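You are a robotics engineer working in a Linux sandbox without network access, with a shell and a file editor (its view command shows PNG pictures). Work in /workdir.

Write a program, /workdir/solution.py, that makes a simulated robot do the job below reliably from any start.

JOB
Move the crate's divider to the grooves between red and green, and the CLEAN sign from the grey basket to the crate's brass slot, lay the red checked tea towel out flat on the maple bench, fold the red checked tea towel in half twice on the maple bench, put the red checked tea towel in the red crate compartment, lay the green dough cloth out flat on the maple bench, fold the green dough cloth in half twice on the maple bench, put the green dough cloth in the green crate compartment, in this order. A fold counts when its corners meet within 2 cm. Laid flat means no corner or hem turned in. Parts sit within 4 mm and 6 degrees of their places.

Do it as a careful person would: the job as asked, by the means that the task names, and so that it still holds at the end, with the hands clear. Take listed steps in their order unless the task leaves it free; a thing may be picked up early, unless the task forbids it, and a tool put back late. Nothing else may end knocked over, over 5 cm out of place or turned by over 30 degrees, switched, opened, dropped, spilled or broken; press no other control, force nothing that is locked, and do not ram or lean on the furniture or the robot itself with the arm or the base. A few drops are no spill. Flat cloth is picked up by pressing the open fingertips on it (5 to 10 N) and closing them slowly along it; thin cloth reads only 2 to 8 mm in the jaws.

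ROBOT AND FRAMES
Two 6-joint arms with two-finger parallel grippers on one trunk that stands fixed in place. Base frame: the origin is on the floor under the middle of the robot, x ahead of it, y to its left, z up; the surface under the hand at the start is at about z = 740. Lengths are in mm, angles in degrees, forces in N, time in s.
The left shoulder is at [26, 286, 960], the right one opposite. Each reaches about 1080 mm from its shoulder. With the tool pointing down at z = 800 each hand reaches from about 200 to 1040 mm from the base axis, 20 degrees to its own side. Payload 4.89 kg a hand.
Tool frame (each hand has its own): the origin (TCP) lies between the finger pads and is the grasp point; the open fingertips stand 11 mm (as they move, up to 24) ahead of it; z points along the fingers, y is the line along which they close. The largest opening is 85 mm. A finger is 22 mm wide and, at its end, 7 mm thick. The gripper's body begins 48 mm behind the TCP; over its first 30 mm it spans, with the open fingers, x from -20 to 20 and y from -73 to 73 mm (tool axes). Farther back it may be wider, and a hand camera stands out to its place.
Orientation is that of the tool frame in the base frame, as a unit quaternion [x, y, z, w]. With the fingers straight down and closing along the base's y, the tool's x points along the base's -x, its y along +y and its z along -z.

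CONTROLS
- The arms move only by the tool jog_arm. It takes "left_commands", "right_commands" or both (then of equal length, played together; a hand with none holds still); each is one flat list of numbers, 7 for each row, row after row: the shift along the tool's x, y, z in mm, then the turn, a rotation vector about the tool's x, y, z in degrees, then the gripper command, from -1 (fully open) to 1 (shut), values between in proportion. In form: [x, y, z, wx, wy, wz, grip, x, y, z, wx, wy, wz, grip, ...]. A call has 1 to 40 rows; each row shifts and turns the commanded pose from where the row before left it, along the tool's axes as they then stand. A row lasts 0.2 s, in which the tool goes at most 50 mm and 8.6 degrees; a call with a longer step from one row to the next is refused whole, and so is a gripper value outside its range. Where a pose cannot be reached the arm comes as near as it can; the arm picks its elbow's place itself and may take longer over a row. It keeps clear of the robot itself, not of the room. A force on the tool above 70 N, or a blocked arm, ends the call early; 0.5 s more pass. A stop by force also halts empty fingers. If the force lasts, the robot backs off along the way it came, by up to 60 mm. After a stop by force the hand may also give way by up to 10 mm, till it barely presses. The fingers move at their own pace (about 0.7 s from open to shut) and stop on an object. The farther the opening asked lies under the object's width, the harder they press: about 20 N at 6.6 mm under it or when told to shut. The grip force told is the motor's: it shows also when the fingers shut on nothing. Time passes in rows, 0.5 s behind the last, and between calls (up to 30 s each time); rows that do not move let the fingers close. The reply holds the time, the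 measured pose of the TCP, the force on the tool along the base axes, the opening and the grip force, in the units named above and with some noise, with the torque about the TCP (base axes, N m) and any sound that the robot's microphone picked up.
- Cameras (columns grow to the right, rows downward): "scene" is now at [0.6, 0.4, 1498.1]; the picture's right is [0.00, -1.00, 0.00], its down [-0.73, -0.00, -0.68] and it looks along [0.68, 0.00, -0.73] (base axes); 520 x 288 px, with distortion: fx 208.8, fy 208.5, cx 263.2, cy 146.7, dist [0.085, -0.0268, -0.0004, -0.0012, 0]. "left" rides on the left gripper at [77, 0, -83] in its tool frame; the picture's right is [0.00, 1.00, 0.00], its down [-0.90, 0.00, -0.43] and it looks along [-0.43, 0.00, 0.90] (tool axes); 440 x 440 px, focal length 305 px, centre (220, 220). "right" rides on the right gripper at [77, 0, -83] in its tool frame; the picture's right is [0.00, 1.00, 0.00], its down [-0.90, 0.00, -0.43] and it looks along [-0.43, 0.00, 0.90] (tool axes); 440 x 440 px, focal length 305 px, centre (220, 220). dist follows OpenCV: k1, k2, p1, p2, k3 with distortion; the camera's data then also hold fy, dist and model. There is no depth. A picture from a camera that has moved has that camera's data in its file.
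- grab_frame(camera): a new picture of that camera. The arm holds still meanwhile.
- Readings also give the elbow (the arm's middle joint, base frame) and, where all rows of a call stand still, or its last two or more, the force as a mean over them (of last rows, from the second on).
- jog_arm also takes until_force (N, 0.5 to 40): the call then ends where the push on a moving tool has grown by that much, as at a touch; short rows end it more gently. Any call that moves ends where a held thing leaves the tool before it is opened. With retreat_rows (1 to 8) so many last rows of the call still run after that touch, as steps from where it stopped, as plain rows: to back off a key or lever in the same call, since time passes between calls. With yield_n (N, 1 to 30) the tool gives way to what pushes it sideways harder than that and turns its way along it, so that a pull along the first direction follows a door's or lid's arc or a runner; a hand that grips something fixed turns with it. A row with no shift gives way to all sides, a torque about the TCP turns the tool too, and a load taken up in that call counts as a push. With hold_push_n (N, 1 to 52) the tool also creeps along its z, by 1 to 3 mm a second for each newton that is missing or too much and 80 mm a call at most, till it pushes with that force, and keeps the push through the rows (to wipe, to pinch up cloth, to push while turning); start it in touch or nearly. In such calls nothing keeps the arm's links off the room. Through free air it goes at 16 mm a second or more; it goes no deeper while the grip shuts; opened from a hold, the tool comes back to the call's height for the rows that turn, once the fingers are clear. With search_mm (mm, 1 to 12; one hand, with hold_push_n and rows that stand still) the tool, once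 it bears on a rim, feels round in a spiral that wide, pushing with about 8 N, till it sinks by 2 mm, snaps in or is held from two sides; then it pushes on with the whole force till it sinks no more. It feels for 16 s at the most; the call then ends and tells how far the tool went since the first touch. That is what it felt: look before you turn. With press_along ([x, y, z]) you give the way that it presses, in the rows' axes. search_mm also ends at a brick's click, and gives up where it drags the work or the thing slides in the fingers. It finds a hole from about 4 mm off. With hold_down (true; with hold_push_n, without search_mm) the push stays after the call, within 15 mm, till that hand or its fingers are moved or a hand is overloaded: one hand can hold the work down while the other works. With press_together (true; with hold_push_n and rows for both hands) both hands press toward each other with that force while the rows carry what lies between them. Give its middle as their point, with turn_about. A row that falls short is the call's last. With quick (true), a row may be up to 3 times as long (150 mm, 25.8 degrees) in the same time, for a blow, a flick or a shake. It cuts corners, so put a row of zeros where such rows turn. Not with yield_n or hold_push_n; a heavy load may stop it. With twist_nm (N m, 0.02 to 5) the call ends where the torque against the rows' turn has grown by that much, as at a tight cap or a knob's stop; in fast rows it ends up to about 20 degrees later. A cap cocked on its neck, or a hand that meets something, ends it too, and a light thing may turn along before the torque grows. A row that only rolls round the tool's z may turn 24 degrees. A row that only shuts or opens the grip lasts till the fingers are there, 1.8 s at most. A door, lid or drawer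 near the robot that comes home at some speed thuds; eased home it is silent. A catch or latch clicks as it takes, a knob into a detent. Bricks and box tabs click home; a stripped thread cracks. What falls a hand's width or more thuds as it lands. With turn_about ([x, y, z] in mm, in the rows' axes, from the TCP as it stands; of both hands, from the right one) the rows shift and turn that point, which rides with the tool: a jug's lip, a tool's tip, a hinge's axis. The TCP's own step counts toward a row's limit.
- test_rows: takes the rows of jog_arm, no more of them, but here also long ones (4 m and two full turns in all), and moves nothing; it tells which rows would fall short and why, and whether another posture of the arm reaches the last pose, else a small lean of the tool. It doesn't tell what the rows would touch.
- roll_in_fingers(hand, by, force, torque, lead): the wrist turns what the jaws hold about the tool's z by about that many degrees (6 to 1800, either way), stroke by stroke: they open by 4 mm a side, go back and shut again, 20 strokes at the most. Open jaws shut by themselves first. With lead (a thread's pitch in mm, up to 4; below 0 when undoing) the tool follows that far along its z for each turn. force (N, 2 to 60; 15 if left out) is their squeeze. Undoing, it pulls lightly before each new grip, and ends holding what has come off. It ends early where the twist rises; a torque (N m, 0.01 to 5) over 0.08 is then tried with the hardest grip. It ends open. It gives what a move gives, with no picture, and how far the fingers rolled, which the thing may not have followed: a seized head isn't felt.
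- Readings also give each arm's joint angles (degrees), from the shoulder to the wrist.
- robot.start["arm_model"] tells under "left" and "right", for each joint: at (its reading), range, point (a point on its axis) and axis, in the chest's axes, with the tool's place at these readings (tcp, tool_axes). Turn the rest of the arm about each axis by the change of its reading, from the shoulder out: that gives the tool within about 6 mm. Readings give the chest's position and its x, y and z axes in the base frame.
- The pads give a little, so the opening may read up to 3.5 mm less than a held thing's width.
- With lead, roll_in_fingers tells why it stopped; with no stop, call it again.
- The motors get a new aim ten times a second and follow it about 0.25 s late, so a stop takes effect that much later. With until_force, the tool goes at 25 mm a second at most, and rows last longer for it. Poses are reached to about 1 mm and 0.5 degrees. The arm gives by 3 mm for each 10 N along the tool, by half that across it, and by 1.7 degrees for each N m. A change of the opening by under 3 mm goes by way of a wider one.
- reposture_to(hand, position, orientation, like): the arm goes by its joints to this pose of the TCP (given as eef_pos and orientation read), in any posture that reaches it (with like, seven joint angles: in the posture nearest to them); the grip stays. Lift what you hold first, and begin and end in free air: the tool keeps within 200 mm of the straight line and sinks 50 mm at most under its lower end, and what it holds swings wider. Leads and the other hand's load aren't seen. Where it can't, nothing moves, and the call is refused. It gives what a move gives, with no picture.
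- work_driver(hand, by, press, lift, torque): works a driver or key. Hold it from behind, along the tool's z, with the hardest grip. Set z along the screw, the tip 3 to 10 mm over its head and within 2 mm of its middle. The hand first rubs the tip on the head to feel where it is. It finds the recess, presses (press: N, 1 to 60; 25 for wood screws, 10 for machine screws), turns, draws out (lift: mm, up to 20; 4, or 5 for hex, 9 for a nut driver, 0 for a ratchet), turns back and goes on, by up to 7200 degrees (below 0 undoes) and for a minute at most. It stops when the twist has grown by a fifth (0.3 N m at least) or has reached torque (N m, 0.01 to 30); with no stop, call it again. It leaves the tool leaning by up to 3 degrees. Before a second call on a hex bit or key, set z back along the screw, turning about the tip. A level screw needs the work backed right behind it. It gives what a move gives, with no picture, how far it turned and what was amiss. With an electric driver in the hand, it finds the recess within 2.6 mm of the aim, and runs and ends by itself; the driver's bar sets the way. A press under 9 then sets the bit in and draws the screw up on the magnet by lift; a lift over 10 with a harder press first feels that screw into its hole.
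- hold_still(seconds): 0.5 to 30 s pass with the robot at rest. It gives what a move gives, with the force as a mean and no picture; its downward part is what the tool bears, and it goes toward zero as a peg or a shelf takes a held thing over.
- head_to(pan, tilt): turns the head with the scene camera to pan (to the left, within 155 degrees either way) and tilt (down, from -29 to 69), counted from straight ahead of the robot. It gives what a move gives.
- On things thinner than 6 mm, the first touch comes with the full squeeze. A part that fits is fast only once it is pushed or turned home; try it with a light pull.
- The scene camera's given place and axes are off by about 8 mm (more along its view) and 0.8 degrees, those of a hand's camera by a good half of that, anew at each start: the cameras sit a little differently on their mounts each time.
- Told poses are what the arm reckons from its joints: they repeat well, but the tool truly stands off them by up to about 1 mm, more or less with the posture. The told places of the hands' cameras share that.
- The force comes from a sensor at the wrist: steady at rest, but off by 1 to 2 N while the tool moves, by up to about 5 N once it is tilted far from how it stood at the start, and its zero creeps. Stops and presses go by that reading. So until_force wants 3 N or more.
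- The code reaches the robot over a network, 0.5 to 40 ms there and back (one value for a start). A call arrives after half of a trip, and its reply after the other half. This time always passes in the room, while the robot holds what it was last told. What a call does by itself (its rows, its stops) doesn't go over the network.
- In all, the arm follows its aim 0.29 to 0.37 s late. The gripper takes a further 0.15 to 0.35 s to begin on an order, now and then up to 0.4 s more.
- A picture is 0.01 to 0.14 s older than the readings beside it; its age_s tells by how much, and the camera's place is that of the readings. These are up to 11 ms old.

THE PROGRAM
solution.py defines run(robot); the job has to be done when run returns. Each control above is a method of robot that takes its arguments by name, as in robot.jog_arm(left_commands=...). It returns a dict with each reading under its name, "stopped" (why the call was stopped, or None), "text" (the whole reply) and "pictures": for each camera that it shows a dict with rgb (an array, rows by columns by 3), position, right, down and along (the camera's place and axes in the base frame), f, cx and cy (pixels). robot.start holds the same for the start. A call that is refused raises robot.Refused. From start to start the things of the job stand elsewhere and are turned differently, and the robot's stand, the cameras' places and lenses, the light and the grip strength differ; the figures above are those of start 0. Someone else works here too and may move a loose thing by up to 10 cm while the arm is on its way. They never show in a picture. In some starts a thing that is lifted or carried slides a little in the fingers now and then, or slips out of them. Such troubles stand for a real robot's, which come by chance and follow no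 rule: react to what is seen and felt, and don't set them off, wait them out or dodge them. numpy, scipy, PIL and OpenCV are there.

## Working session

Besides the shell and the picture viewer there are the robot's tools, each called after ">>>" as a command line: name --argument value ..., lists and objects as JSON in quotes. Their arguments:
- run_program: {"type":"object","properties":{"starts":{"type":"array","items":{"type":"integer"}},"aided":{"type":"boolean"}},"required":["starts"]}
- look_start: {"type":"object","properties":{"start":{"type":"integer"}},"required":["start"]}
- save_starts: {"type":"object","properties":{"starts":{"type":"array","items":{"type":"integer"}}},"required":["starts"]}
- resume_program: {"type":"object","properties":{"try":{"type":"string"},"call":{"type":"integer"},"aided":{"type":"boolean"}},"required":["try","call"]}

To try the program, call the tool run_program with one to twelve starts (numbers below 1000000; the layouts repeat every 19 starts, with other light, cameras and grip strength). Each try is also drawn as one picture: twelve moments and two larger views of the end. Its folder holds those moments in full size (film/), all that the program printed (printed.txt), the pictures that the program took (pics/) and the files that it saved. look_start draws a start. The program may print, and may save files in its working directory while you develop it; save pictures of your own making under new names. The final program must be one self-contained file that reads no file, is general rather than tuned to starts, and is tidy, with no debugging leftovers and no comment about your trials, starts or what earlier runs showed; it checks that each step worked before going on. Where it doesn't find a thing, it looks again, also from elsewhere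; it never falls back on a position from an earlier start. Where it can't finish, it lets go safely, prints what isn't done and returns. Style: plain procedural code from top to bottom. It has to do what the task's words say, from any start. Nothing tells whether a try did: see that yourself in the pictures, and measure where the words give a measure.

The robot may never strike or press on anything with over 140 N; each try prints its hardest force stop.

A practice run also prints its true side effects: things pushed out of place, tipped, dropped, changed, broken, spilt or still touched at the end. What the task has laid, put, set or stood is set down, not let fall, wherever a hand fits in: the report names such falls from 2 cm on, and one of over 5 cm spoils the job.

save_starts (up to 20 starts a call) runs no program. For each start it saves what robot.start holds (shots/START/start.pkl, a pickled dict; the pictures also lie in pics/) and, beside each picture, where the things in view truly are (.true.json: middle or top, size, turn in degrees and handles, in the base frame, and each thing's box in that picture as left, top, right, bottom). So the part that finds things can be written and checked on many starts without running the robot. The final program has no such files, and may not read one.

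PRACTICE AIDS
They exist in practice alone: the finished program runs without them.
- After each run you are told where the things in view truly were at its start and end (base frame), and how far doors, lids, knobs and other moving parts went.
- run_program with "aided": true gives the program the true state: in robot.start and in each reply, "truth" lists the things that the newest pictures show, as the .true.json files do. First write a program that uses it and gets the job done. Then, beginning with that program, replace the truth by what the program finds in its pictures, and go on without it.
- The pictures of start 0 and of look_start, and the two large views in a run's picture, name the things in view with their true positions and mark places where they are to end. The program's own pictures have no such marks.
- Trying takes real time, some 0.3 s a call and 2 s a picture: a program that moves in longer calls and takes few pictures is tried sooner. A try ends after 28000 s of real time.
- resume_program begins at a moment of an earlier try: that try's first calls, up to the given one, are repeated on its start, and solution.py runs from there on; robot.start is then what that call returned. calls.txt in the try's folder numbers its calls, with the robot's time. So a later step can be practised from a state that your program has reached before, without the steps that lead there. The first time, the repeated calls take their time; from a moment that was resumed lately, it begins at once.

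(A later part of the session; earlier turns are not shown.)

```bash
cd /workdir && wc -l src/*.py && cat src/a_motion.py src/b_vision.py
```

```text
  239 src/a_motion.py
   76 src/b_vision.py
  232 src/c_find.py
   63 src/d_crate.py
  165 src/d_fallen.py
  181 src/d_plates.py
  124 src/e_see.py
  111 src/f_cloth.py
  124 src/g_flat.py
  177 src/h_fold.py
   49 src/i_main.py
 1541 total
"""Refit the linen crate (divider, CLEAN sign), then lay out, fold and stow two cloths."""
import itertools

import cv2
import numpy as np
from scipy import ndimage, optimize
from scipy.spatial.transform import Rotation

HANDS = ("left", "right")
UP = np.array([0.0, 0.0, 1.0])
OPEN = 85.0
BENCH = 740.0
CLEAR = 880.0
TIPS = 24.0
CAMERA = np.array([77.0, 0.0, -83.0])
state = {}


# ---------------------------------------------------------------- geometry

def unit(v):
    return np.asarray(v, float) / max(np.linalg.norm(v), 1e-9)


def way(angle):
    """Level unit vector for a heading in degrees."""
    return np.array([np.cos(np.radians(angle)), np.sin(np.radians(angle))])


def heading(v):
    return float(np.degrees(np.arctan2(v[1], v[0])))


def wrap(angle):
    return (angle + 180.0) % 360.0 - 180.0


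def across(v):
    return np.array([-v[1], v[0]])


def at(xy, z):
    return np.array([xy[0], xy[1], z], float)


def gap(a, b):
    return float(np.linalg.norm(np.subtract(a, b)))


def world(place, points):
    """Base coordinates of level points given in the axes of a place (x, y, heading)."""
    return place[:2] + np.asarray(points, float) @ np.array([way(place[2]), way(place[2] + 90)])


def local(place, points):
    return (np.asarray(points, float) - place[:2]) @ np.array([way(place[2]), way(place[2] + 90)]).T


def turn(vector):
    """Rotation matrix of a rotation vector in degrees."""
    return cv2.Rodrigues(np.radians(np.asarray(vector, float)))[0]


def turn_between(first, second):
    """Rotation vector in degrees, in the axes of the first orientation, that leads to the second."""
    return Rotation.from_matrix(first.T @ second).as_rotvec(degrees=True)


def leaning(lean, toward):
    """Rotation that leans downward fingers toward a heading."""
    return turn(at(way(toward - 90) * lean, 0))


def tool(yaw=0.0, lean=0.0):
    """Orientation of a hand whose camera faces a heading and whose fingers lean the same way."""
    return leaning(lean, yaw) @ turn(UP * yaw) @ np.diag([-1.0, 1.0, -1.0])


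# ---------------------------------------------------------------- the arms' reach

def measure_arm(model, chest):
    """Link lengths of one arm, from the model that the robot tells."""
    point, axis, tcp = np.array(model["point"]), np.array(model["axis"]), np.array(model["tcp"])

    def link(a, b):
        return np.linalg.norm(np.cross(b - a, axis[1]))

    wrist = point[5] + axis[5] * ((tcp - point[5]) @ axis[5])
    return {"base": point[0] + chest, "upper": link(point[1], point[3]), "fore": link(point[3], point[4]),
            "aside": (wrist - point[0]) @ axis[1], "wrist": link(point[4], wrist), "hand": gap(wrist, tcp)}


def posture(hand, position, orientation):
    """The arm's joints in space for a pose, its wrist roll, and how many mm of reach it has to spare."""
    arm = state["arms"][hand]
    fingers = orientation[:, 2]
    wrist = position - arm["hand"] * fingers
    out = wrist - arm["base"]
    radius = np.hypot(out[0], out[1])
    swing = heading(out) - np.degrees(np.arcsin(np.clip(arm["aside"] / radius, -1, 1)))
    ahead, side = at(way(swing), 0), at(way(swing + 90), 0)
    link = unit(ahead * -fingers[2] + UP * (fingers @ ahead))
    knuckle = wrist - arm["wrist"] * link - arm["aside"] * side
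    span = knuckle - arm["base"]
    length = np.linalg.norm(span)
    rise = np.arctan2(span[2], span @ ahead) + np.arccos(
        np.clip((arm["upper"] ** 2 + length ** 2 - arm["fore"] ** 2) / (2 * arm["upper"] * length), -1, 1))
    elbow = arm["base"] + arm["upper"] * (np.cos(rise) * ahead + np.sin(rise) * UP)
    roll = np.degrees(np.arctan2(-orientation[:, 1] @ link, -orientation[:, 0] @ link))
    spare = min(arm["upper"] + arm["fore"] - 8 - length, length - 180, radius - abs(arm["aside"]) - 90,
                (168 - abs(roll)) * 5, (0.9 - abs(fingers @ side)) * 1000)
    return {"spare": spare, "roll": roll,
            "joints": [elbow, knuckle, wrist - arm["wrist"] * link, wrist, position - 70 * fingers]}


def spare(hand, position, orientation):
    return posture(hand, position, orientation)["spare"]


def bearing(hand, xy):
    """Heading from the arm's base to a place."""
    return heading(np.asarray(xy)[:2] - state["arms"][hand]["base"][:2])


def sweep(hand, start, goal, count):
    """Poses from one pose to another, along which the wrist rolls the way that its range allows."""
    rolls = [posture(hand, *end)["roll"] for end in (start, goal)]
    poses = []
    for part in np.linspace(0, 1, count + 1)[1:]:
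        position = start[0] + (goal[0] - start[0]) * part
        fingers = unit(start[1][:, 2] + (goal[1][:, 2] - start[1][:, 2]) * part)
        facing = leaning(np.degrees(np.arccos(min(-fingers[2], 1))), heading(fingers)) @ tool()
        excess = posture(hand, position, facing)["roll"] - (rolls[0] + (rolls[1] - rolls[0]) * part)
        poses.append((position, facing @ turn(UP * excess)))
    return poses


# ---------------------------------------------------------------- moving

def pose(hand):
    reply = state["reply"]
    return np.array(reply[hand + "_eef_pos"], float), Rotation.from_quat(reply[hand + "_orientation"]).as_matrix()


def opening(hand):
    return state["reply"][hand + "_opening"]


def force(hand):
    return np.array(state["reply"][hand + "_wrist_force"], float)


def grip_value(width):
    return float(np.clip(1 - 2 * width / OPEN, -1, 1))


def play(rows, **options):
    """Send rows for one or both hands, in as many calls as they need. Tells why it stopped, or None."""
    for first in range(0, max(map(len, rows.values())), 40):
        commands = {hand + "_commands": [float(x) for row in some[first:first + 40] for x in row]
                    for hand, some in rows.items()}
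        state["reply"] = state["robot"].jog_arm(**commands, **options)
        if state["reply"]["stopped"]:
            return state["reply"]["stopped"]
        if "out of reach" in state["reply"]["text"]:
            return "out of reach"
    return None


def move(paths, speed=240.0, rest=0, **options):
    """Lead hands together through waypoints (position, orientation, opening); None keeps a value."""
    now = {hand: pose(hand) for hand in paths}
    rows = {hand: [] for hand in paths}
    for index in range(max(map(len, paths.values()))):
        legs, count = {}, 0
        for hand, path in paths.items():
            position, orientation, width = path[index] if index < len(path) else (None, None, None)
            here, facing = now[hand]
            position = here if position is None else position
            orientation = facing if orientation is None else orientation
            spin = turn_between(facing, orientation)
            legs[hand] = (position - here, facing, spin)
            now[hand] = (position, orientation)
            if width is not None and width != state["width"][hand]:
                state["width"][hand], count = width, max(count, 1)
            need = max(gap(position, here) / (0.2 * speed), np.linalg.norm(spin) / 8.4)
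            count = max(count, int(np.ceil(need - 1e-3)))
        for hand, (shift, facing, spin) in legs.items():
            for step in range(count):
                axes = facing @ turn(spin * step / count)
                rows[hand].append([*(axes.T @ shift / count), *(spin / count), grip_value(state["width"][hand])])
    for hand in paths:
        rows[hand] += [[0.0] * 6 + [grip_value(state["width"][hand])]] * rest
    return play(rows, **options)


def set_jaws(widths, steps=1, rest=2, **options):
    """Bring the fingers of hands that stand still to new openings, over a number of rows."""
    rows = {}
    for hand, width in widths.items():
        ramp = list(np.linspace(state["width"][hand], width, steps + 1)[1:]) + [width] * rest
        rows[hand] = [[0.0] * 6 + [grip_value(w)] for w in ramp]
        state["width"][hand] = width
    return play(rows, **options)


def slipped(stop):
    return bool(stop) and "left the tool" in stop


def travel(goals, width=None, height=CLEAR, rest=0):
    """Take hands through free air to poses (position, orientation)."""
    for _ in range(3):
        ends, count = {}, 1
        for hand, (position, orientation) in goals.items():
            here, facing = pose(hand)
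            ends[hand] = (at(here, max(here[2], height)), facing), (at(position, max(position[2], height)), orientation)
            turns = [facing] + [facing for _, facing in sweep(hand, *ends[hand], 6)]
            spin = 6 * max(np.linalg.norm(turn_between(a, b)) for a, b in zip(turns, turns[1:]))
            count = max(count, int(np.ceil(max(spin / 8.1, gap(ends[hand][0][0], ends[hand][1][0]) / 47))))
        paths = {hand: [(*ends[hand][0], None)] + [(*step, width) for step in sweep(hand, *ends[hand], count) + [goal]]
                 for hand, goal in goals.items()}
        if not slipped(move(paths, rest=rest)):
            return


def parked(hand):
    return at((430, 400 if hand == "left" else -400), 1130), tool()


def wake(robot):
    """Note what the robot tells of itself at the start."""
    start = robot.start
    state.clear()
    state.update(robot=robot, reply=start, width={hand: OPEN for hand in HANDS}, filled=[],
                 mounts={camera: np.zeros(6) for camera in (*HANDS, "scene")})
    state["arms"] = {hand: measure_arm(start["arm_model"][hand], np.array(start["chest position"]))
                     for hand in HANDS}



# ---------------------------------------------------------------- cameras

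def lens(picture):
    matrix = np.array([[picture["f"], 0, picture["cx"]], [0, picture.get("fy", picture["f"]), picture["cy"]], [0, 0, 1]])
    return matrix, np.array(picture.get("dist", np.zeros(5)), float)


def axes_of(picture):
    return np.array([picture["right"], picture["down"], picture["along"]], float).T


def project(picture, points):
    """Pixels at which points of the base frame show; far outside the picture for those behind it."""
    seen = (np.asarray(points, float) - picture["position"]) @ axes_of(picture)
    matrix, (k1, k2, p1, p2, k3) = lens(picture)
    depth = np.maximum(seen[..., 2], 1e-3)
    x, y = seen[..., 0] / depth, seen[..., 1] / depth
    r = np.minimum(x * x + y * y, 2.6)
    swell = 1 + r * (k1 + r * (k2 + r * k3))
    x, y = x * swell + 2 * p1 * x * y + p2 * (r + 2 * x * x), y * swell + p1 * (r + 2 * y * y) + 2 * p2 * x * y
    pixels = np.stack([x * matrix[0, 0] + matrix[0, 2], y * matrix[1, 1] + matrix[1, 2]], axis=-1) - 0.5
    return np.where(seen[..., 2:] > 1, np.clip(pixels, -1e4, 1e4), -1e4)


def rays(picture, pixels):
    flat = cv2.undistortPoints(np.reshape(np.asarray(pixels, float) + 0.5, (-1, 1, 2)), *lens(picture))[:, 0]
    return np.column_stack([flat, np.ones(len(flat))]) @ axes_of(picture).T


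def on_level(picture, pixels, z):
    """Places (x, y) at height z that show at these pixels."""
    out = rays(picture, pixels)
    return np.array(picture["position"][:2]) + out[:, :2] * (z - picture["position"][2]) / np.minimum(out[:, 2:], -1e-3)


def sample(picture, points, image=None):
    """Values of the picture, or of an image made from it, at a table of points; zero outside."""
    pixels = project(picture, points).astype(np.float32)
    return cv2.remap(picture["rgb"] if image is None else image, pixels[..., 0], pixels[..., 1], cv2.INTER_LINEAR)


def grid(middle, reach, z, step):
    """Square table of level points; its rows run along x and its columns along y."""
    offsets = np.arange(-reach, reach + step / 2, step)
    x, y = np.meshgrid(middle[0] + offsets, middle[1] + offsets, indexing="ij")
    return np.stack([x, y, np.full_like(x, z)], axis=-1)


def remounted(picture, error):
    """The picture with its camera shifted and turned in its own axes."""
    axes = axes_of(picture)
    right, down, along = (axes @ turn(error[3:])).T
    return {**picture, "position": picture["position"] + axes @ error[:3], "right": right, "down": down, "along": along}


def photo(camera):
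    return remounted(state["robot"].grab_frame(camera=camera)["pictures"][camera], state["mounts"][camera])


def viewpoint(hand, target, distance, swing=0.0):
    """Pose from which a hand's camera sees a point clear of the fingers, as steeply as the arm allows."""
    outward = bearing(hand, target)
    yaw = outward + swing
    for tilt in range(0, 61, 5):
        orientation = leaning(tilt, outward) @ tool(yaw, -17)
        position = target - orientation @ (CAMERA + distance * unit([-0.29, 0, 0.96]))
        if spare(hand, position, orientation) > 12:
            break
    return position, orientation


def look(hand, target, distance, swing=0.0):
    travel({hand: viewpoint(hand, target, distance, swing)}, OPEN, rest=2)
    return photo(hand)
```

```bash
cd /workdir && cat src/e_see.py src/f_cloth.py
```

```text
# ---------------------------------------------------------------- seeing the cloths

TOWEL = {"name": "tea towel", "size": (420.0, 298.0), "side": RED, "curl": 16, "roll": 1.5,
         "dye": REDNESS, "depth": 0.16, "border": 14, "unlike_wood": np.array([0.2, -1.2, 1])}
DOUGH_CLOTH = {"name": "dough cloth", "size": (280.0, 280.0), "side": GREEN, "curl": 24, "roll": 3.5,
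               "dye": np.array([-1.5, 2, -0.5]), "depth": 0.07, "border": 0, "unlike_wood": np.array([-1, 0.4, 0.6])}
CELL = 1.5


def grown(mask, mm):
    return ndimage.distance_transform_edt(~mask) * CELL <= mm


def shrunk(mask, mm):
    return ndimage.distance_transform_edt(mask) * CELL > mm


def largest(mask):
    labels, count = ndimage.label(mask)
    return labels == 1 + np.bincount(labels.ravel())[1:].argmax() if count else mask


def dyed_like(rgb, cloth):
    return ndimage.binary_opening(hue(rgb, cloth["dye"]) > cloth["depth"], iterations=2)


def behind(picture, table, name):
    """Which points of a table the crate or the basket hides from the camera."""
    half = {"crate": (212, CRATE_SIDE + 12), "basket": BASKET_HALF + (12, 5)}[name]
    eye = picture["position"]
    parts = np.linspace(0, (BASKET_RIM - BENCH) / (eye[2] - BENCH), 3)
    return np.any([within(local(state[name], (table + (eye - table) * part)[..., :2]), half) for part in parts], axis=0)


def outline_in(picture, cloth, middle):
    """Outline of a cloth that lies on the bench or juts over its near edge, counterclockwise, or None."""
    table = grid(middle, 420, BENCH + 4, CELL)
    rgb = cv2.GaussianBlur(sample(picture, table), (0, 0), 0.8)
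    depth = table[..., 0] - state["bench"][0]
    free = ~behind(picture, table, "crate") & ~behind(picture, table, "basket") & (rgb.max(axis=-1) > 30) & (depth > -70)
    dyed = dyed_like(rgb, cloth) & free
    if dyed.sum() * CELL ** 2 < 1500:
        return None
    core = largest(shrunk(grown(dyed, 24), 24))
    near = grown(core, 28)
    ring = grown(core, 55) & ~near & free & (depth > 5)
    value = hue(rgb, cloth["unlike_wood"])
    ring &= value < np.percentile(value[ring], 92)
    wood = cv2.GaussianBlur(value * ring, (0, 0), 25) / (cv2.GaussianBlur(ring.astype(np.float32), (0, 0), 25) + 1e-6)
    on_bench = value > (wood + np.percentile(value[core], 30)) / 2
    on_floor = rgb[..., 1] > 0.7 * np.percentile(rgb[..., 1][core], 50)
    mask = (on_bench | (depth < -6)) & (on_floor | (depth > 8)) & near & free | dyed
    mask = largest(ndimage.binary_opening(ndimage.binary_fill_holes(mask), iterations=2))
    cells = cv2.findContours(mask.astype(np.uint8), cv2.RETR_EXTERNAL, cv2.CHAIN_APPROX_NONE)[0][0][:, 0]
    return table[cells[:, 1], cells[:, 0], :2]


def see(cloth, distance):
    """Outline of a cloth on the bench, from a view that shows all of it; None if it is not there."""
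    middle = state["cloth"]
    for swing in (0, 0, 25, -25):
        travel({"left": (at((560, state["work"][1] + 360), 1020), tool(-45)),
                "right": viewpoint("right", at(middle + (distance / 8.5, 0), BENCH), distance, swing - bearing("right", middle))},
               OPEN, rest=2)
        picture = photo("right")
        outline = outline_in(picture, cloth, middle)
        middle = state["work"] if outline is None else (outline.min(axis=0) + outline.max(axis=0)) / 2
        if outline is not None:
            pixels = project(picture, np.column_stack([outline, np.full(len(outline), BENCH)]))
            if (within(pixels - (220, 131), (214, 128)) | within(pixels - (220, 300), (92, 100))).all():
                break
        distance = min(distance + 90, 600)
    state["cloth"] = middle
    return outline


def area(outline):
    return cv2.contourArea(outline.astype(np.float32))


def corner_toward(outline, diagonal):
    """The outline's outermost corner toward a heading, as though it were square."""
    tip = outline[(outline @ way(diagonal)).argmax()]
    around = outline[np.linalg.norm(outline - tip, axis=1) < 14]
    return sum(side * (around @ side).max() for side in (way(diagonal - 45), way(diagonal + 45)))


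def corners_of(outline):
    """The outline's four outermost corners: near right, far right, far left, near left."""
    angle = (cv2.minAreaRect(outline.astype(np.float32))[2] + 45) % 90 - 45
    return np.array([corner_toward(outline, angle + diagonal) for diagonal in (-135, -45, 45, 135)])


def corner_near(picture, cloth, guess, diagonal):
    """A corner of the cloth that points toward a heading, from a close view; the guess where it does not show."""
    table = grid(guess, 36, BENCH + 3, 0.5)
    rgb = cv2.GaussianBlur(sample(picture, table), (0, 0), 1.5)
    value, lit = hue(rgb, cloth["unlike_wood"]), rgb.max(axis=-1) > 0.45 * np.median(rgb.max(axis=-1))
    wood, dye = np.percentile(value[lit], (25, 94))
    mask = largest(ndimage.binary_opening((value > (wood + dye) / 2) & lit, iterations=3))
    corner = corner_toward(table[mask][:, :2], diagonal) if dye - wood > 0.04 and mask.any() else guess
    return corner if gap(corner, guess) < 32 else guess


def sides_of(corners):
    """Lengths of the right, far, left and near side."""
    return np.linalg.norm(np.roll(corners, -1, axis=0) - corners, axis=1)


def angle_at(outline, corner, radius=16):
    """The outline's angle near a corner, in degrees."""
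    tip = outline[np.linalg.norm(outline - corner, axis=1).argmin()]
    around = outline[np.linalg.norm(outline - tip, axis=1) < radius]
    return 2 * np.degrees(np.arcsin(np.linalg.norm(around[:, None] - around, axis=2).max() / (2 * radius)))


def lies_flat(outline, cloth, lays):
    """Whether the outline has the cloth's whole area, whole sides and square corners. Each lay rounds these a little."""
    corners, (length, width) = corners_of(outline), cloth["size"]
    return (area(outline) > (length - 11) * (width - 11)
            and (sides_of(corners) > np.array([width, length] * 2) - cloth["curl"] - lays).all()
            and all(angle_at(outline, corner) < 120 + 4 * lays for corner in corners))


# ---------------------------------------------------------------- handling the cloths
# Grips are {hand: (place of the fingertips, orientation)}.

def tips_ahead(width):
    return np.interp(width, [0, 30, 50, 70, 85], [TIPS, 23.7, 21, 16.3, 10.7])


def reaching(hand, tips, orientation, toward):
    """The orientation, leant toward a heading as far as the arm needs to bring its fingertips to a point."""
    for lean in range(0, 46, 3):
        facing = leaning(lean, toward) @ orientation
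        if spare(hand, tips - facing[:, 2] * TIPS, facing) > 0:
            return facing
    return orientation


def pair(first, second):
    """Grips of both hands on two points, with the jaws closing across the line between them."""
    splay = np.clip((170 - gap(first, second)) / 5.5, 0, 15)
    flips = [(0, 0), (0, 180), (180, 0)] if gap(first, second) > 235 else [(0, 0)]
    options = []
    for points, flip in itertools.product(((first, second), (second, first)), flips):
        yaws = wrap(heading(points[1] - points[0]) + np.array([0, 180]) + flip)
        grips = {hand: (point, tool(yaw, splay)) for hand, point, yaw in zip(HANDS, points, yaws)}
        ease = min(spare(hand, at(point, 800), facing) for hand, (point, facing) in grips.items())
        options.append((min(ease, 0) * 10 + (points[0] - points[1]) @ (-0.3, 1) - np.abs(yaws).sum() / 10 - 9 * any(flip), grips))
    return max(options, key=lambda option: option[0])[1]


def middle_of(grips):
    return np.mean([point for point, _ in grips.values()], axis=0)


def moved(grips, middle, spin=0.0, widen=0.0):
    """The grips about another middle, turned and drawn apart."""
    twist, old = turn(UP * spin), middle_of(grips)
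    return {hand: (middle + twist[:2, :2] @ (point - old + unit(point - old) * widen / 2), twist @ facing)
            for hand, (point, facing) in grips.items()}


def between(first, second, part):
    return {hand: (point + (second[hand][0] - point) * part, facing @ turn(turn_between(facing, second[hand][1]) * part))
            for hand, (point, facing) in first.items()}


def over(grips, lay, ahead, height, lean=0.0, width=None):
    """Waypoint with the fingertips some way ahead of the grips along a heading, at a height over the bench."""
    step = {}
    for hand, (point, facing) in grips.items():
        tips = at(point + way(lay) * ahead, BENCH + height)
        facing = reaching(hand, tips, leaning(lean, lay) @ facing, bearing(hand, tips))
        step[hand] = (tips - facing[:, 2] * TIPS, facing, width)
    return step


def follow(steps, speed, **options):
    """Lead hands through waypoints, also where cloth leaves a hand or an arm falls short. Tells what else stopped them."""
    for _ in range(4):
        stop = move({hand: [step[hand] for step in steps] for hand in steps[0]}, speed, **options)
        if not slipped(stop) and stop != "out of reach":
            return stop
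        nearest = np.argmin([sum(gap(pose(hand)[0], step[hand][0]) for hand in step) for step in steps])
        steps = steps[min(nearest + (stop == "out of reach"), len(steps) - 1):]
    return None


def holds(grips, thinnest=0.8, thickest=16):
    return all(thinnest < opening(hand) < thickest for hand in grips)


def settle_on(grips, width, surface=BENCH):
    """Bring open fingertips down to just over a cloth."""
    travel({hand: (at(point, surface + 8) - facing[:, 2] * tips_ahead(width), facing)
            for hand, (point, facing) in grips.items()}, width)


def press(hand, push):
    """Let the fingertips sink until they bear on the cloth."""
    for _ in range(6):
        move({hand: []}, rest=6, hold_push_n=push)
        if force(hand)[2] > 0.6 * push:
            return


def gather(hands, width, push, pace, drags=None):
    """Press the fingertips on a cloth, move them along it to an opening by `pace` mm a row, and drag them on."""
    starts, wait, pulls = {hand: state["width"][hand] for hand in hands}, 6, 8 if drags else 0
    for _ in range(5):
        count = max(1, round(abs(max(starts.values()) - width) / pace))
        rows = {hand: [[0.15 * (-1) ** index, 0, 0, 0, 0, 0, grip_value(w)] for index, w in
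                       enumerate([start] * wait + [*np.linspace(start, width, count + 1)[1:]] + [width] * 3)]
                + [[*(at(drags[hand], 0) @ pose(hand)[1] / pulls), 0, 0, 0, grip_value(width)] for _ in range(pulls)]
                for hand, start in starts.items()}
        if not play(rows, hold_push_n=push):
            break
        starts, wait = {hand: opening(hand) for hand in hands}, 0
    state["width"].update({hand: width for hand in hands})


def pinch(grips, width, surface=BENCH, thickest=16):
    """Pinch up a ridge with each hand and lift it a little. Where a hand has none, all let go. Tells whether they hold."""
    settle_on(grips, width, surface)
    gather(grips, 0, 7, 6)
    if holds(grips):
        move({hand: [step] for hand, step in over(grips, 0, 0, surface - BENCH + 60).items()}, 120, rest=1)
    if holds(grips, thickest=thickest):
        return True
    follow([over(grips, 0, 0, surface - BENCH + 15, 0, jaws) for jaws in (None, 40)], 120)
    return False
```

```bash
cd /workdir && cat src/g_flat.py src/h_fold.py src/i_main.py
```

```text
# ---------------------------------------------------------------- laying a cloth out flat

def measure_edge():
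    """Look closely at the bench's near edge."""
    for distance in (260, 320, 380):
        middle = (state["bench"][0] + 5, state["work"][1])
        near = near_edge_in(look("right", at(middle, BENCH), distance, -bearing("right", middle)), middle)
        if near is not None:
            state["bench"][0] = near
            return
    raise RuntimeError("the bench's edge cannot be seen")


def basket_grips(picture, cloth):
    """Grips on the two corners of a cloth that lie toward the basket's middle, or None."""
    basket = state["basket"]
    spots = grid((0, 0), 200, 0, CELL)[..., :2]
    rgb = sample(picture, np.dstack([world(basket, spots), np.full(spots.shape[:2], FLOOR + 12)]))
    own, other = (dyed_like(rgb, each) & within(spots, BASKET_HALF - 8)
                  for each in (cloth, TOWEL if cloth is DOUGH_CLOTH else DOUGH_CLOTH))
    if own.sum() * CELL ** 2 < 1500:
        return None
    body = shrunk(grown(own, 30), 30 - cloth["border"])
    fit_for = (cv2.blur(body.astype(np.float32), (13, 33)) > 0.85) & within(spots, BASKET_HALF - (57, 27))
    if other.sum() * CELL ** 2 > 1500:
        fit_for &= ~grown(other, 45)
    if not fit_for.any():
        return None
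    inward = -np.sign(spots[own][:, 0].mean())
    points = [world(basket, spots[fit_for][(spots[fit_for] @ (0.5 * inward, side)).argmax()]) for side in (-1, 1)]
    grips = {hand: (point, reaching(hand, at(point, BASKET_RIM), tool(yaw), yaw))
             for hand, point, yaw in zip(HANDS, points, (basket[2] + 90, basket[2] - 90))}
    return grips if points[0][1] - points[1][1] > 140 else {"left": grips["left"]}


def edge_grips(outline, cloth, lay):
    """Grips just inside the two corners of the outline's best edge, and the heading in which that edge faces."""
    corners, options = corners_of(outline), []
    for first, second in zip(corners, np.roll(corners, -1, axis=0)):
        along = unit(second - first)
        facing = heading(along) - 90
        points = [on_cloth(outline, corner + side * 18 * along + 30 * across(along), across(along))
                  for corner, side in ((first, 1), (second, -1))]
        if gap(*points) > (120 if abs(along[1]) > 0.75 else 240):
            blunt = sum(abs(angle_at(outline, corner, 30) - 95) for corner in (first, second))
            score = 40 * way(facing) @ way(lay) - blunt - 0.5 * abs(gap(first, second) - cloth["size"][0])
            options.append((score, pair(*points), facing))
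    return max(options, key=lambda option: option[0])[1:] if options else corner_grip(outline)


def corner_grip(outline):
    """Grip of one hand on the outline's outermost corner, and the heading in which that corner points."""
    corners, middle = corners_of(outline), outline.mean(axis=0)
    tip = corners[(np.linalg.norm(corners - middle, axis=1) + corners @ (0.05, -0.05)).argmax()]
    inward = unit(middle - tip)
    return {"right": (on_cloth(outline, tip + 35 * inward, inward), tool(heading(inward) % 180 - 90))}, heading(-inward)


def on_cloth(outline, point, closing):
    """The place nearest to a point at which both open fingertips stand on the cloth."""
    spots = grid(point, 60, 0, 4)[..., :2].reshape(-1, 2)
    for spot in spots[np.argsort(np.linalg.norm(spots - point, axis=1))]:
        if all(cv2.pointPolygonTest(outline.astype(np.float32), tuple(spot + side * 13 * closing), True) > 9 for side in (1, -1)):
            return spot
    return point


def lay_out(grips, size, facing, smooth):
    """Lift a cloth by an edge, draw that edge taut, drag the cloth down on the bench and on request smooth the edge out."""
    length, drop = np.array(size) - 30
    line = grips["left"][0] - grips["right"][0] if len(grips) == 2 else way(facing % 180 + 90) * length
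    spin = (180 - heading(line)) % 180 - 90
    lay = 180 * (abs(wrap(facing + spin)) > 90)
    goal = moved(grips, state["work"], spin)
    follow([over(grips, lay, 0, 0.45 * drop + 50),
            over(moved(grips, 0.6 * middle_of(grips) + 0.4 * state["work"], spin / 2), lay, 0, drop + 60),
            over(goal, lay, -100, drop + 50)], 180, rest=3)
    slack = length - np.linalg.norm(line)
    if slack > 20 and holds(grips):
        step = over(moved(goal, state["work"], 0, slack), lay, -100, drop + 50)
        move({hand: [step[hand]] for hand in grips}, speed=15, until_force=3.5)
        span = gap(*(pose(hand)[0] + pose(hand)[1][:, 2] * TIPS for hand in HANDS))
        goal = moved(goal, state["work"], 0, span - np.linalg.norm(line) - 10)
    end = drop / 2 - 75
    follow([over(goal, lay, *step) for step in ((end - drop, drop + 30), (end - drop + 10, drop - 14), (end - 30, 44, -9),
                                                (end + 3, 24, -9), (end, 7, -9))], 150)
    if smooth and holds(grips):
        gather(goal, 60, 5, 9, {hand: way(lay) * 80 + unit(point - middle_of(goal)) * 12 for hand, (point, _) in goal.items()})
    else:
        set_jaws({hand: 50 for hand in grips}, rest=0)
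    state["cloth"] = state["work"]
    return lay


def fetch(cloth):
    """Take a cloth from the basket to the bench."""
    for _ in range(4):
        travel({"right": parked("right")})
        grips = basket_grips(find("basket"), cloth)
        if grips is None or pinch(grips, 42, FLOOR + 3):
            break
    if grips is not None:
        lay_out(grips, cloth["size"], K["facing"], False)


def lay_flat(cloth):
    """Lay a cloth out by one edge after the other until it lies flat. Gives its corners."""
    lay, shares = 180, [0.5]
    for lays in range(12):
        outline = see(cloth, 500)
        if outline is None:
            fetch(cloth)
        elif lies_flat(outline, cloth, min(lays, 5)):
            return corners_of(outline)
        else:
            shares.append(area(outline) / np.prod(cloth["size"]))
            doubled = shares[-1] < 0.7 and abs(shares[-1] - shares[-2]) < 0.05
            grips, facing = corner_grip(outline) if doubled else edge_grips(outline, cloth, lay + 180)
            lay = lay_out(grips, cloth["size"], facing, True) if pinch(grips, 46) else facing
            if doubled:
                shares.append(0)
    raise RuntimeError(f"the {cloth['name']} does not lie flat")


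# ---------------------------------------------------------------- folding

FOLD_JUT, STOW_JUT = 20.0, 24.0
INSET = 42.0
SPRING = np.array([5.0, 1.0])


def is_folded(corners, cloth, folds):
    """Whether corners have the sides that the cloth has after one or two exact folds."""
    if corners is None:
        return False
    excess = sides_of(corners) - np.array(cloth["size"][::-1] * 2) / ((folds, 2) * 2)
    return bool((np.abs(excess) < 25).all())


def corners_seen(cloth):
    outline = see(cloth, 415)
    return None if outline is None else corners_of(outline)


def fold_once(cloth, corners):
    """Pinch up the flat cloth's middle line, let the halves hang side by side and drag them down together."""
    near, far = (corners[0] + corners[3]) / 2, (corners[1] + corners[2]) / 2
    along = unit(far - near)
    near -= across(along) * cloth["roll"]
    skew = turn(UP * np.clip(0.9 * (corners[1] - corners[2]) @ along - 8, -10, 10))
    grips = {hand: (point, skew @ facing) for hand, (point, facing) in pair(near + along * 14, far - along * 14).items()}
    if not pinch(grips, 40):
        return None
    drop = cloth["size"][0] / 2
    goal, start = moved(grips, state["work"] + (0, 105), -heading(along)), -drop - 85
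    follow([over(grips, 90, 0, 0.6 * drop), over(goal, 90, start + drop / 2, drop + 10), over(goal, 90, start, drop + 5)],
           150, rest=2)
    follow([over(goal, 90, start + ahead, z) for ahead, z in
            ((25, drop - 30), (70, drop - 80), (80, drop - 45), (drop + 20, 30), (drop + 40, 14), (drop + 85, 12))], 130)
    set_jaws({hand: 45 for hand in grips}, rest=0)
    state["cloth"] = state["work"]
    return corners_seen(cloth)


def unfold(cloth, corners):
    """Pinch up the upper layer of a halved cloth at its free corners and lay the cloth out by them."""
    along = unit(corners[1] - corners[0])
    grips = pair(corners[0] + 24 * along + 34 * across(along), corners[1] - 18 * along + 34 * across(along))
    if any(pinch(grips, width, BENCH + 3, 3.6) for width in (36, 30, 42, 36)):
        lay_out(grips, cloth["size"][::-1], heading(along) + K["flip"], False)


def jut_out(cloth, corners, side, jut):
    """Slide a folded cloth under the fingertips until one of its sides juts over the near edge. Gives its corners.

    The jutting hem droops into shade, so its place is reckoned from the far corners."""
    near, lengths = state["bench"][0], sides_of(corners)[[side - 3, side - 1]]
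    for tolerance in (6, 8, 11):
        first, second, middle = corners[side], corners[side - 3], corners.mean(axis=0)
        along = unit(second - first)
        depth = 21 + max(jut, near - min(first[0], second[0]))
        spot = (first + second) / 2 + across(along) * depth
        grips, spin = {"right": (spot, tool(heading(along) + 90))}, wrap(-90 - heading(along))
        state["cloth"] = (near - jut + depth, state["work"][1]) - turn(UP * spin)[:2, :2] @ (spot - middle)
        settle_on(grips, OPEN, BENCH + 6)
        press("right", 7)
        path = []
        for part in np.linspace(0, 1, 13)[1:]:
            twist = turn(UP * spin * part)
            place = middle + (state["cloth"] - middle) * part + twist[:2, :2] @ (spot - middle)
            path.append((at(place, pose("right")[0][2]), twist @ grips["right"][1], None))
        move({"right": path}, speed=100, hold_push_n=7)
        corners, side = corners_seen(cloth), 3
        if corners is None:
            break
        corners[[0, 3], 0] = corners[[1, 2], 0] - lengths
        if (np.abs(near - jut - corners[[0, 3], 0]) < tolerance).all():
            return corners
    return None


def scoop_lean():
    """How far the fingers may lean away from the robot at the bench's edge, with the wrist clear of the trunk."""
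    return np.interp(state["bench"][0], (250, 295), (24, 35))


def clamp(grips):
    """Bring the lower finger up under all layers that jut over the edge and shut on them. Tells whether they are held."""
    lean = scoop_lean()

    def lower_tip(ahead, height, width):
        tips = (ahead, height) + way(lean) * width / 2 + way(lean - 90) * (TIPS - tips_ahead(width))
        return over(grips, 0, *tips, lean, width)

    travel({hand: step[:2] for hand, step in lower_tip(-40, 12, OPEN).items()}, OPEN)
    follow([lower_tip(*step) for step in (
        (-36, -14, OPEN), (-23, -26, OPEN), (-10, -30, OPEN), (-9, -22, 76), (-8, -14, 66), (-7, -7, 56), (-6, -2, 48),
        (-5, 2, 40), (-4, 4, 32), (-3, 5, 24), (-2, 6, 16), (-1, 6.5, 8), (0, 7, 0))], 80, rest=1)
    if holds(grips):
        return True
    follow([lower_tip(*step) for step in ((-8, 0, 24), (-14, -6, 48), (-26, -12, 80), (-38, -10, 80), (-38, 30, 80))], 50)
    return False


def lay_down(grips, lay, height, lean, widths):
    """Open leaning fingers by stages and draw them off the clamped hem, so that it tips over flat."""
    for stage, width in enumerate(widths):
        follow([over(grips, lay, *(way(90 - lean) * (8 * stage + back) + (0, height)), -lean, width) for back in (1, 3, 5, 7)], 70)
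    follow([over(grips, lay, lean * 0.8, height + 22, -lean), over(grips, lay, lean * 1.2, height + 80, -lean)], 70)


def turn_over(cloth, corners, grips):
    """Turn the clamped near corners over onto the far ones, and look where these lie before setting down."""
    ends = {"right": (0, 1, -45), "left": (3, 2, 45)}
    targets = {hand: corners[far] for hand, (_, far, _) in ends.items()}

    def aim():
        right, left = (targets[hand] + (grips[hand][0] - corners[near]) * (-1, 1) - SPRING
                       for hand, (near, _, _) in ends.items())
        span = gap(grips["right"][0], grips["left"][0])
        return {"right": (right, grips["right"][1]), "left": (right + unit(left - right) * span, grips["left"][1])}

    def arch(twelfths):
        height = 0.375 * gap(middle_of(grips), middle_of(aim()))
        follow([over(between(grips, aim(), (1 - np.cos(np.pi * part)) / 2), 0, 0, 7 + 4 * part + height * np.sin(np.pi * part),
                     scoop_lean() * (1 - part) - 45 * part) for part in np.array(twelfths) / 12], 100, rest=2)

    arch(range(1, 11))
    for hand, (_, _, diagonal) in ends.items():
        targets[hand] = corner_near(photo(hand), cloth, targets[hand], diagonal)
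    arch((11, 12))
    for hand in HANDS:
        lay_down({hand: aim()[hand]}, 0, 11, 45, (16, 32))
    state["cloth"] = middle_of(aim()) - (45, 0)


def fold_again(cloth, corners):
    """Take the halved cloth by its near end and fold it away from the robot."""
    near = state["bench"][0]
    for _ in range(3):
        corners = jut_out(cloth, corners, 3, FOLD_JUT)
        if not is_folded(corners, cloth, 1):
            break
        grips = pair(np.array([near, corners[0][1] + 16]), np.array([near, corners[3][1] - 15]))
        if clamp(grips):
            turn_over(cloth, corners, grips)
            return corners_seen(cloth)
    return None


# ---------------------------------------------------------------- stowing

def carry(cloth, grips, aside):
    """Lift the clamped packet, draw it over the crate's wall and lay it down in its compartment."""
    crate, side, length = state["crate"], cloth["side"], cloth["size"][0] / 2
    lay, drop, end = (crate[2] + 90) % 180 - 180, length - STOW_JUT, length / 2 - STOW_JUT - 7
    goal = moved(grips, world(crate, (side * (CRATE_ENDS[side] + 3) / 2, 0)) + way(lay + 90) * aside, lay + 180)
    hanging, beside = moved(grips, middle_of(grips) + (0.85 * drop, 0)), moved(goal, middle_of(goal) - way(lay) * 170)
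    follow([over(grips, 0, ahead * drop, z * drop, lean) for ahead, z, lean in ((0.1, 0.3, 28), (0.35, 0.68, 15), (0.7, 0.95, 5))]
           + [over(between(hanging, beside, part), 0, 0, drop + 35) for part in (0, 0.5, 1)], 120, rest=3)
    follow([over(goal, lay, *step) for step in ((-100, drop + 25, -5), (end - 0.55 * drop, 0.75 * drop + 15, -12),
                                                (end - 30, 50, -20), (end - 8, 24, -20), (end, 17, -20))], 100, rest=1)
    lay_down(moved(goal, middle_of(goal) + way(lay) * end), lay, 17, 20, (16,))


def stow(cloth, corners):
    """Turn the packet's open side over the bench's edge, clamp it near its corners and carry it to the crate."""
    for side in (0, 3, 3):
        corners = jut_out(cloth, corners, side, STOW_JUT)
        if corners is None:
            return False
        find("crate")
        grips = {"right": (np.array([state["bench"][0], corners[0][1] + INSET]), tool(-90))}
        if clamp(grips):
            carry(cloth, grips, gap(corners[0], corners[3]) / 2 - INSET)
            state["filled"].append(cloth["side"])
            look("right", at(state["crate"], 765), 400)
            return True
    return False


# ---------------------------------------------------------------- the job

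def put_away(cloth):
    """Lay a cloth out flat, fold it twice and stow it; begin anew where a step comes out badly."""
    travel({"right": parked("right")}, OPEN)
    slide("basket", state["aside"]["basket"])
    fetch(cloth)
    for _ in range(3):
        corners = fold_once(cloth, lay_flat(cloth))
        if is_folded(corners, cloth, 1):
            corners = fold_again(cloth, corners)
            if is_folded(corners, cloth, 2) and stow(cloth, corners):
                return
    raise RuntimeError(f"the {cloth['name']} does not come out folded")


def put_back():
    for name in THINGS:
        travel({hand: parked(hand) for hand in HANDS}, OPEN)
        find(name)
        slide(name, state["homes"][name])


def let_go():
    """Set down whatever the hands hold, open them and take them away."""
    for hand in HANDS:
        if state["width"][hand] == 0 and opening(hand) > 0.8:
            lower(hand, FLOOR + TIPS, 5)
            set_jaws({hand: 30}, rest=0)
    travel({hand: parked(hand) for hand in HANDS}, OPEN)


def run(robot):
    wake(robot)
    steps = [("moving the divider", (survey, plan_room, move_divider)),
             ("moving the CLEAN sign", (move_sign,)),
             ("folding and stowing the tea towel", (measure_edge, lambda: put_away(TOWEL))),
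             ("folding and stowing the dough cloth", (lambda: put_away(DOUGH_CLOTH),)),
             ("sliding the crate and the basket back", (put_back,))]
    try:
        while steps:
            for action in steps[0][1]:
                action()
            steps.pop(0)
    except (RuntimeError, robot.Refused) as trouble:
        print(f"Stopped, since {trouble}. Not done: {', '.join(name for name, _ in steps)}.")
    let_go()
```

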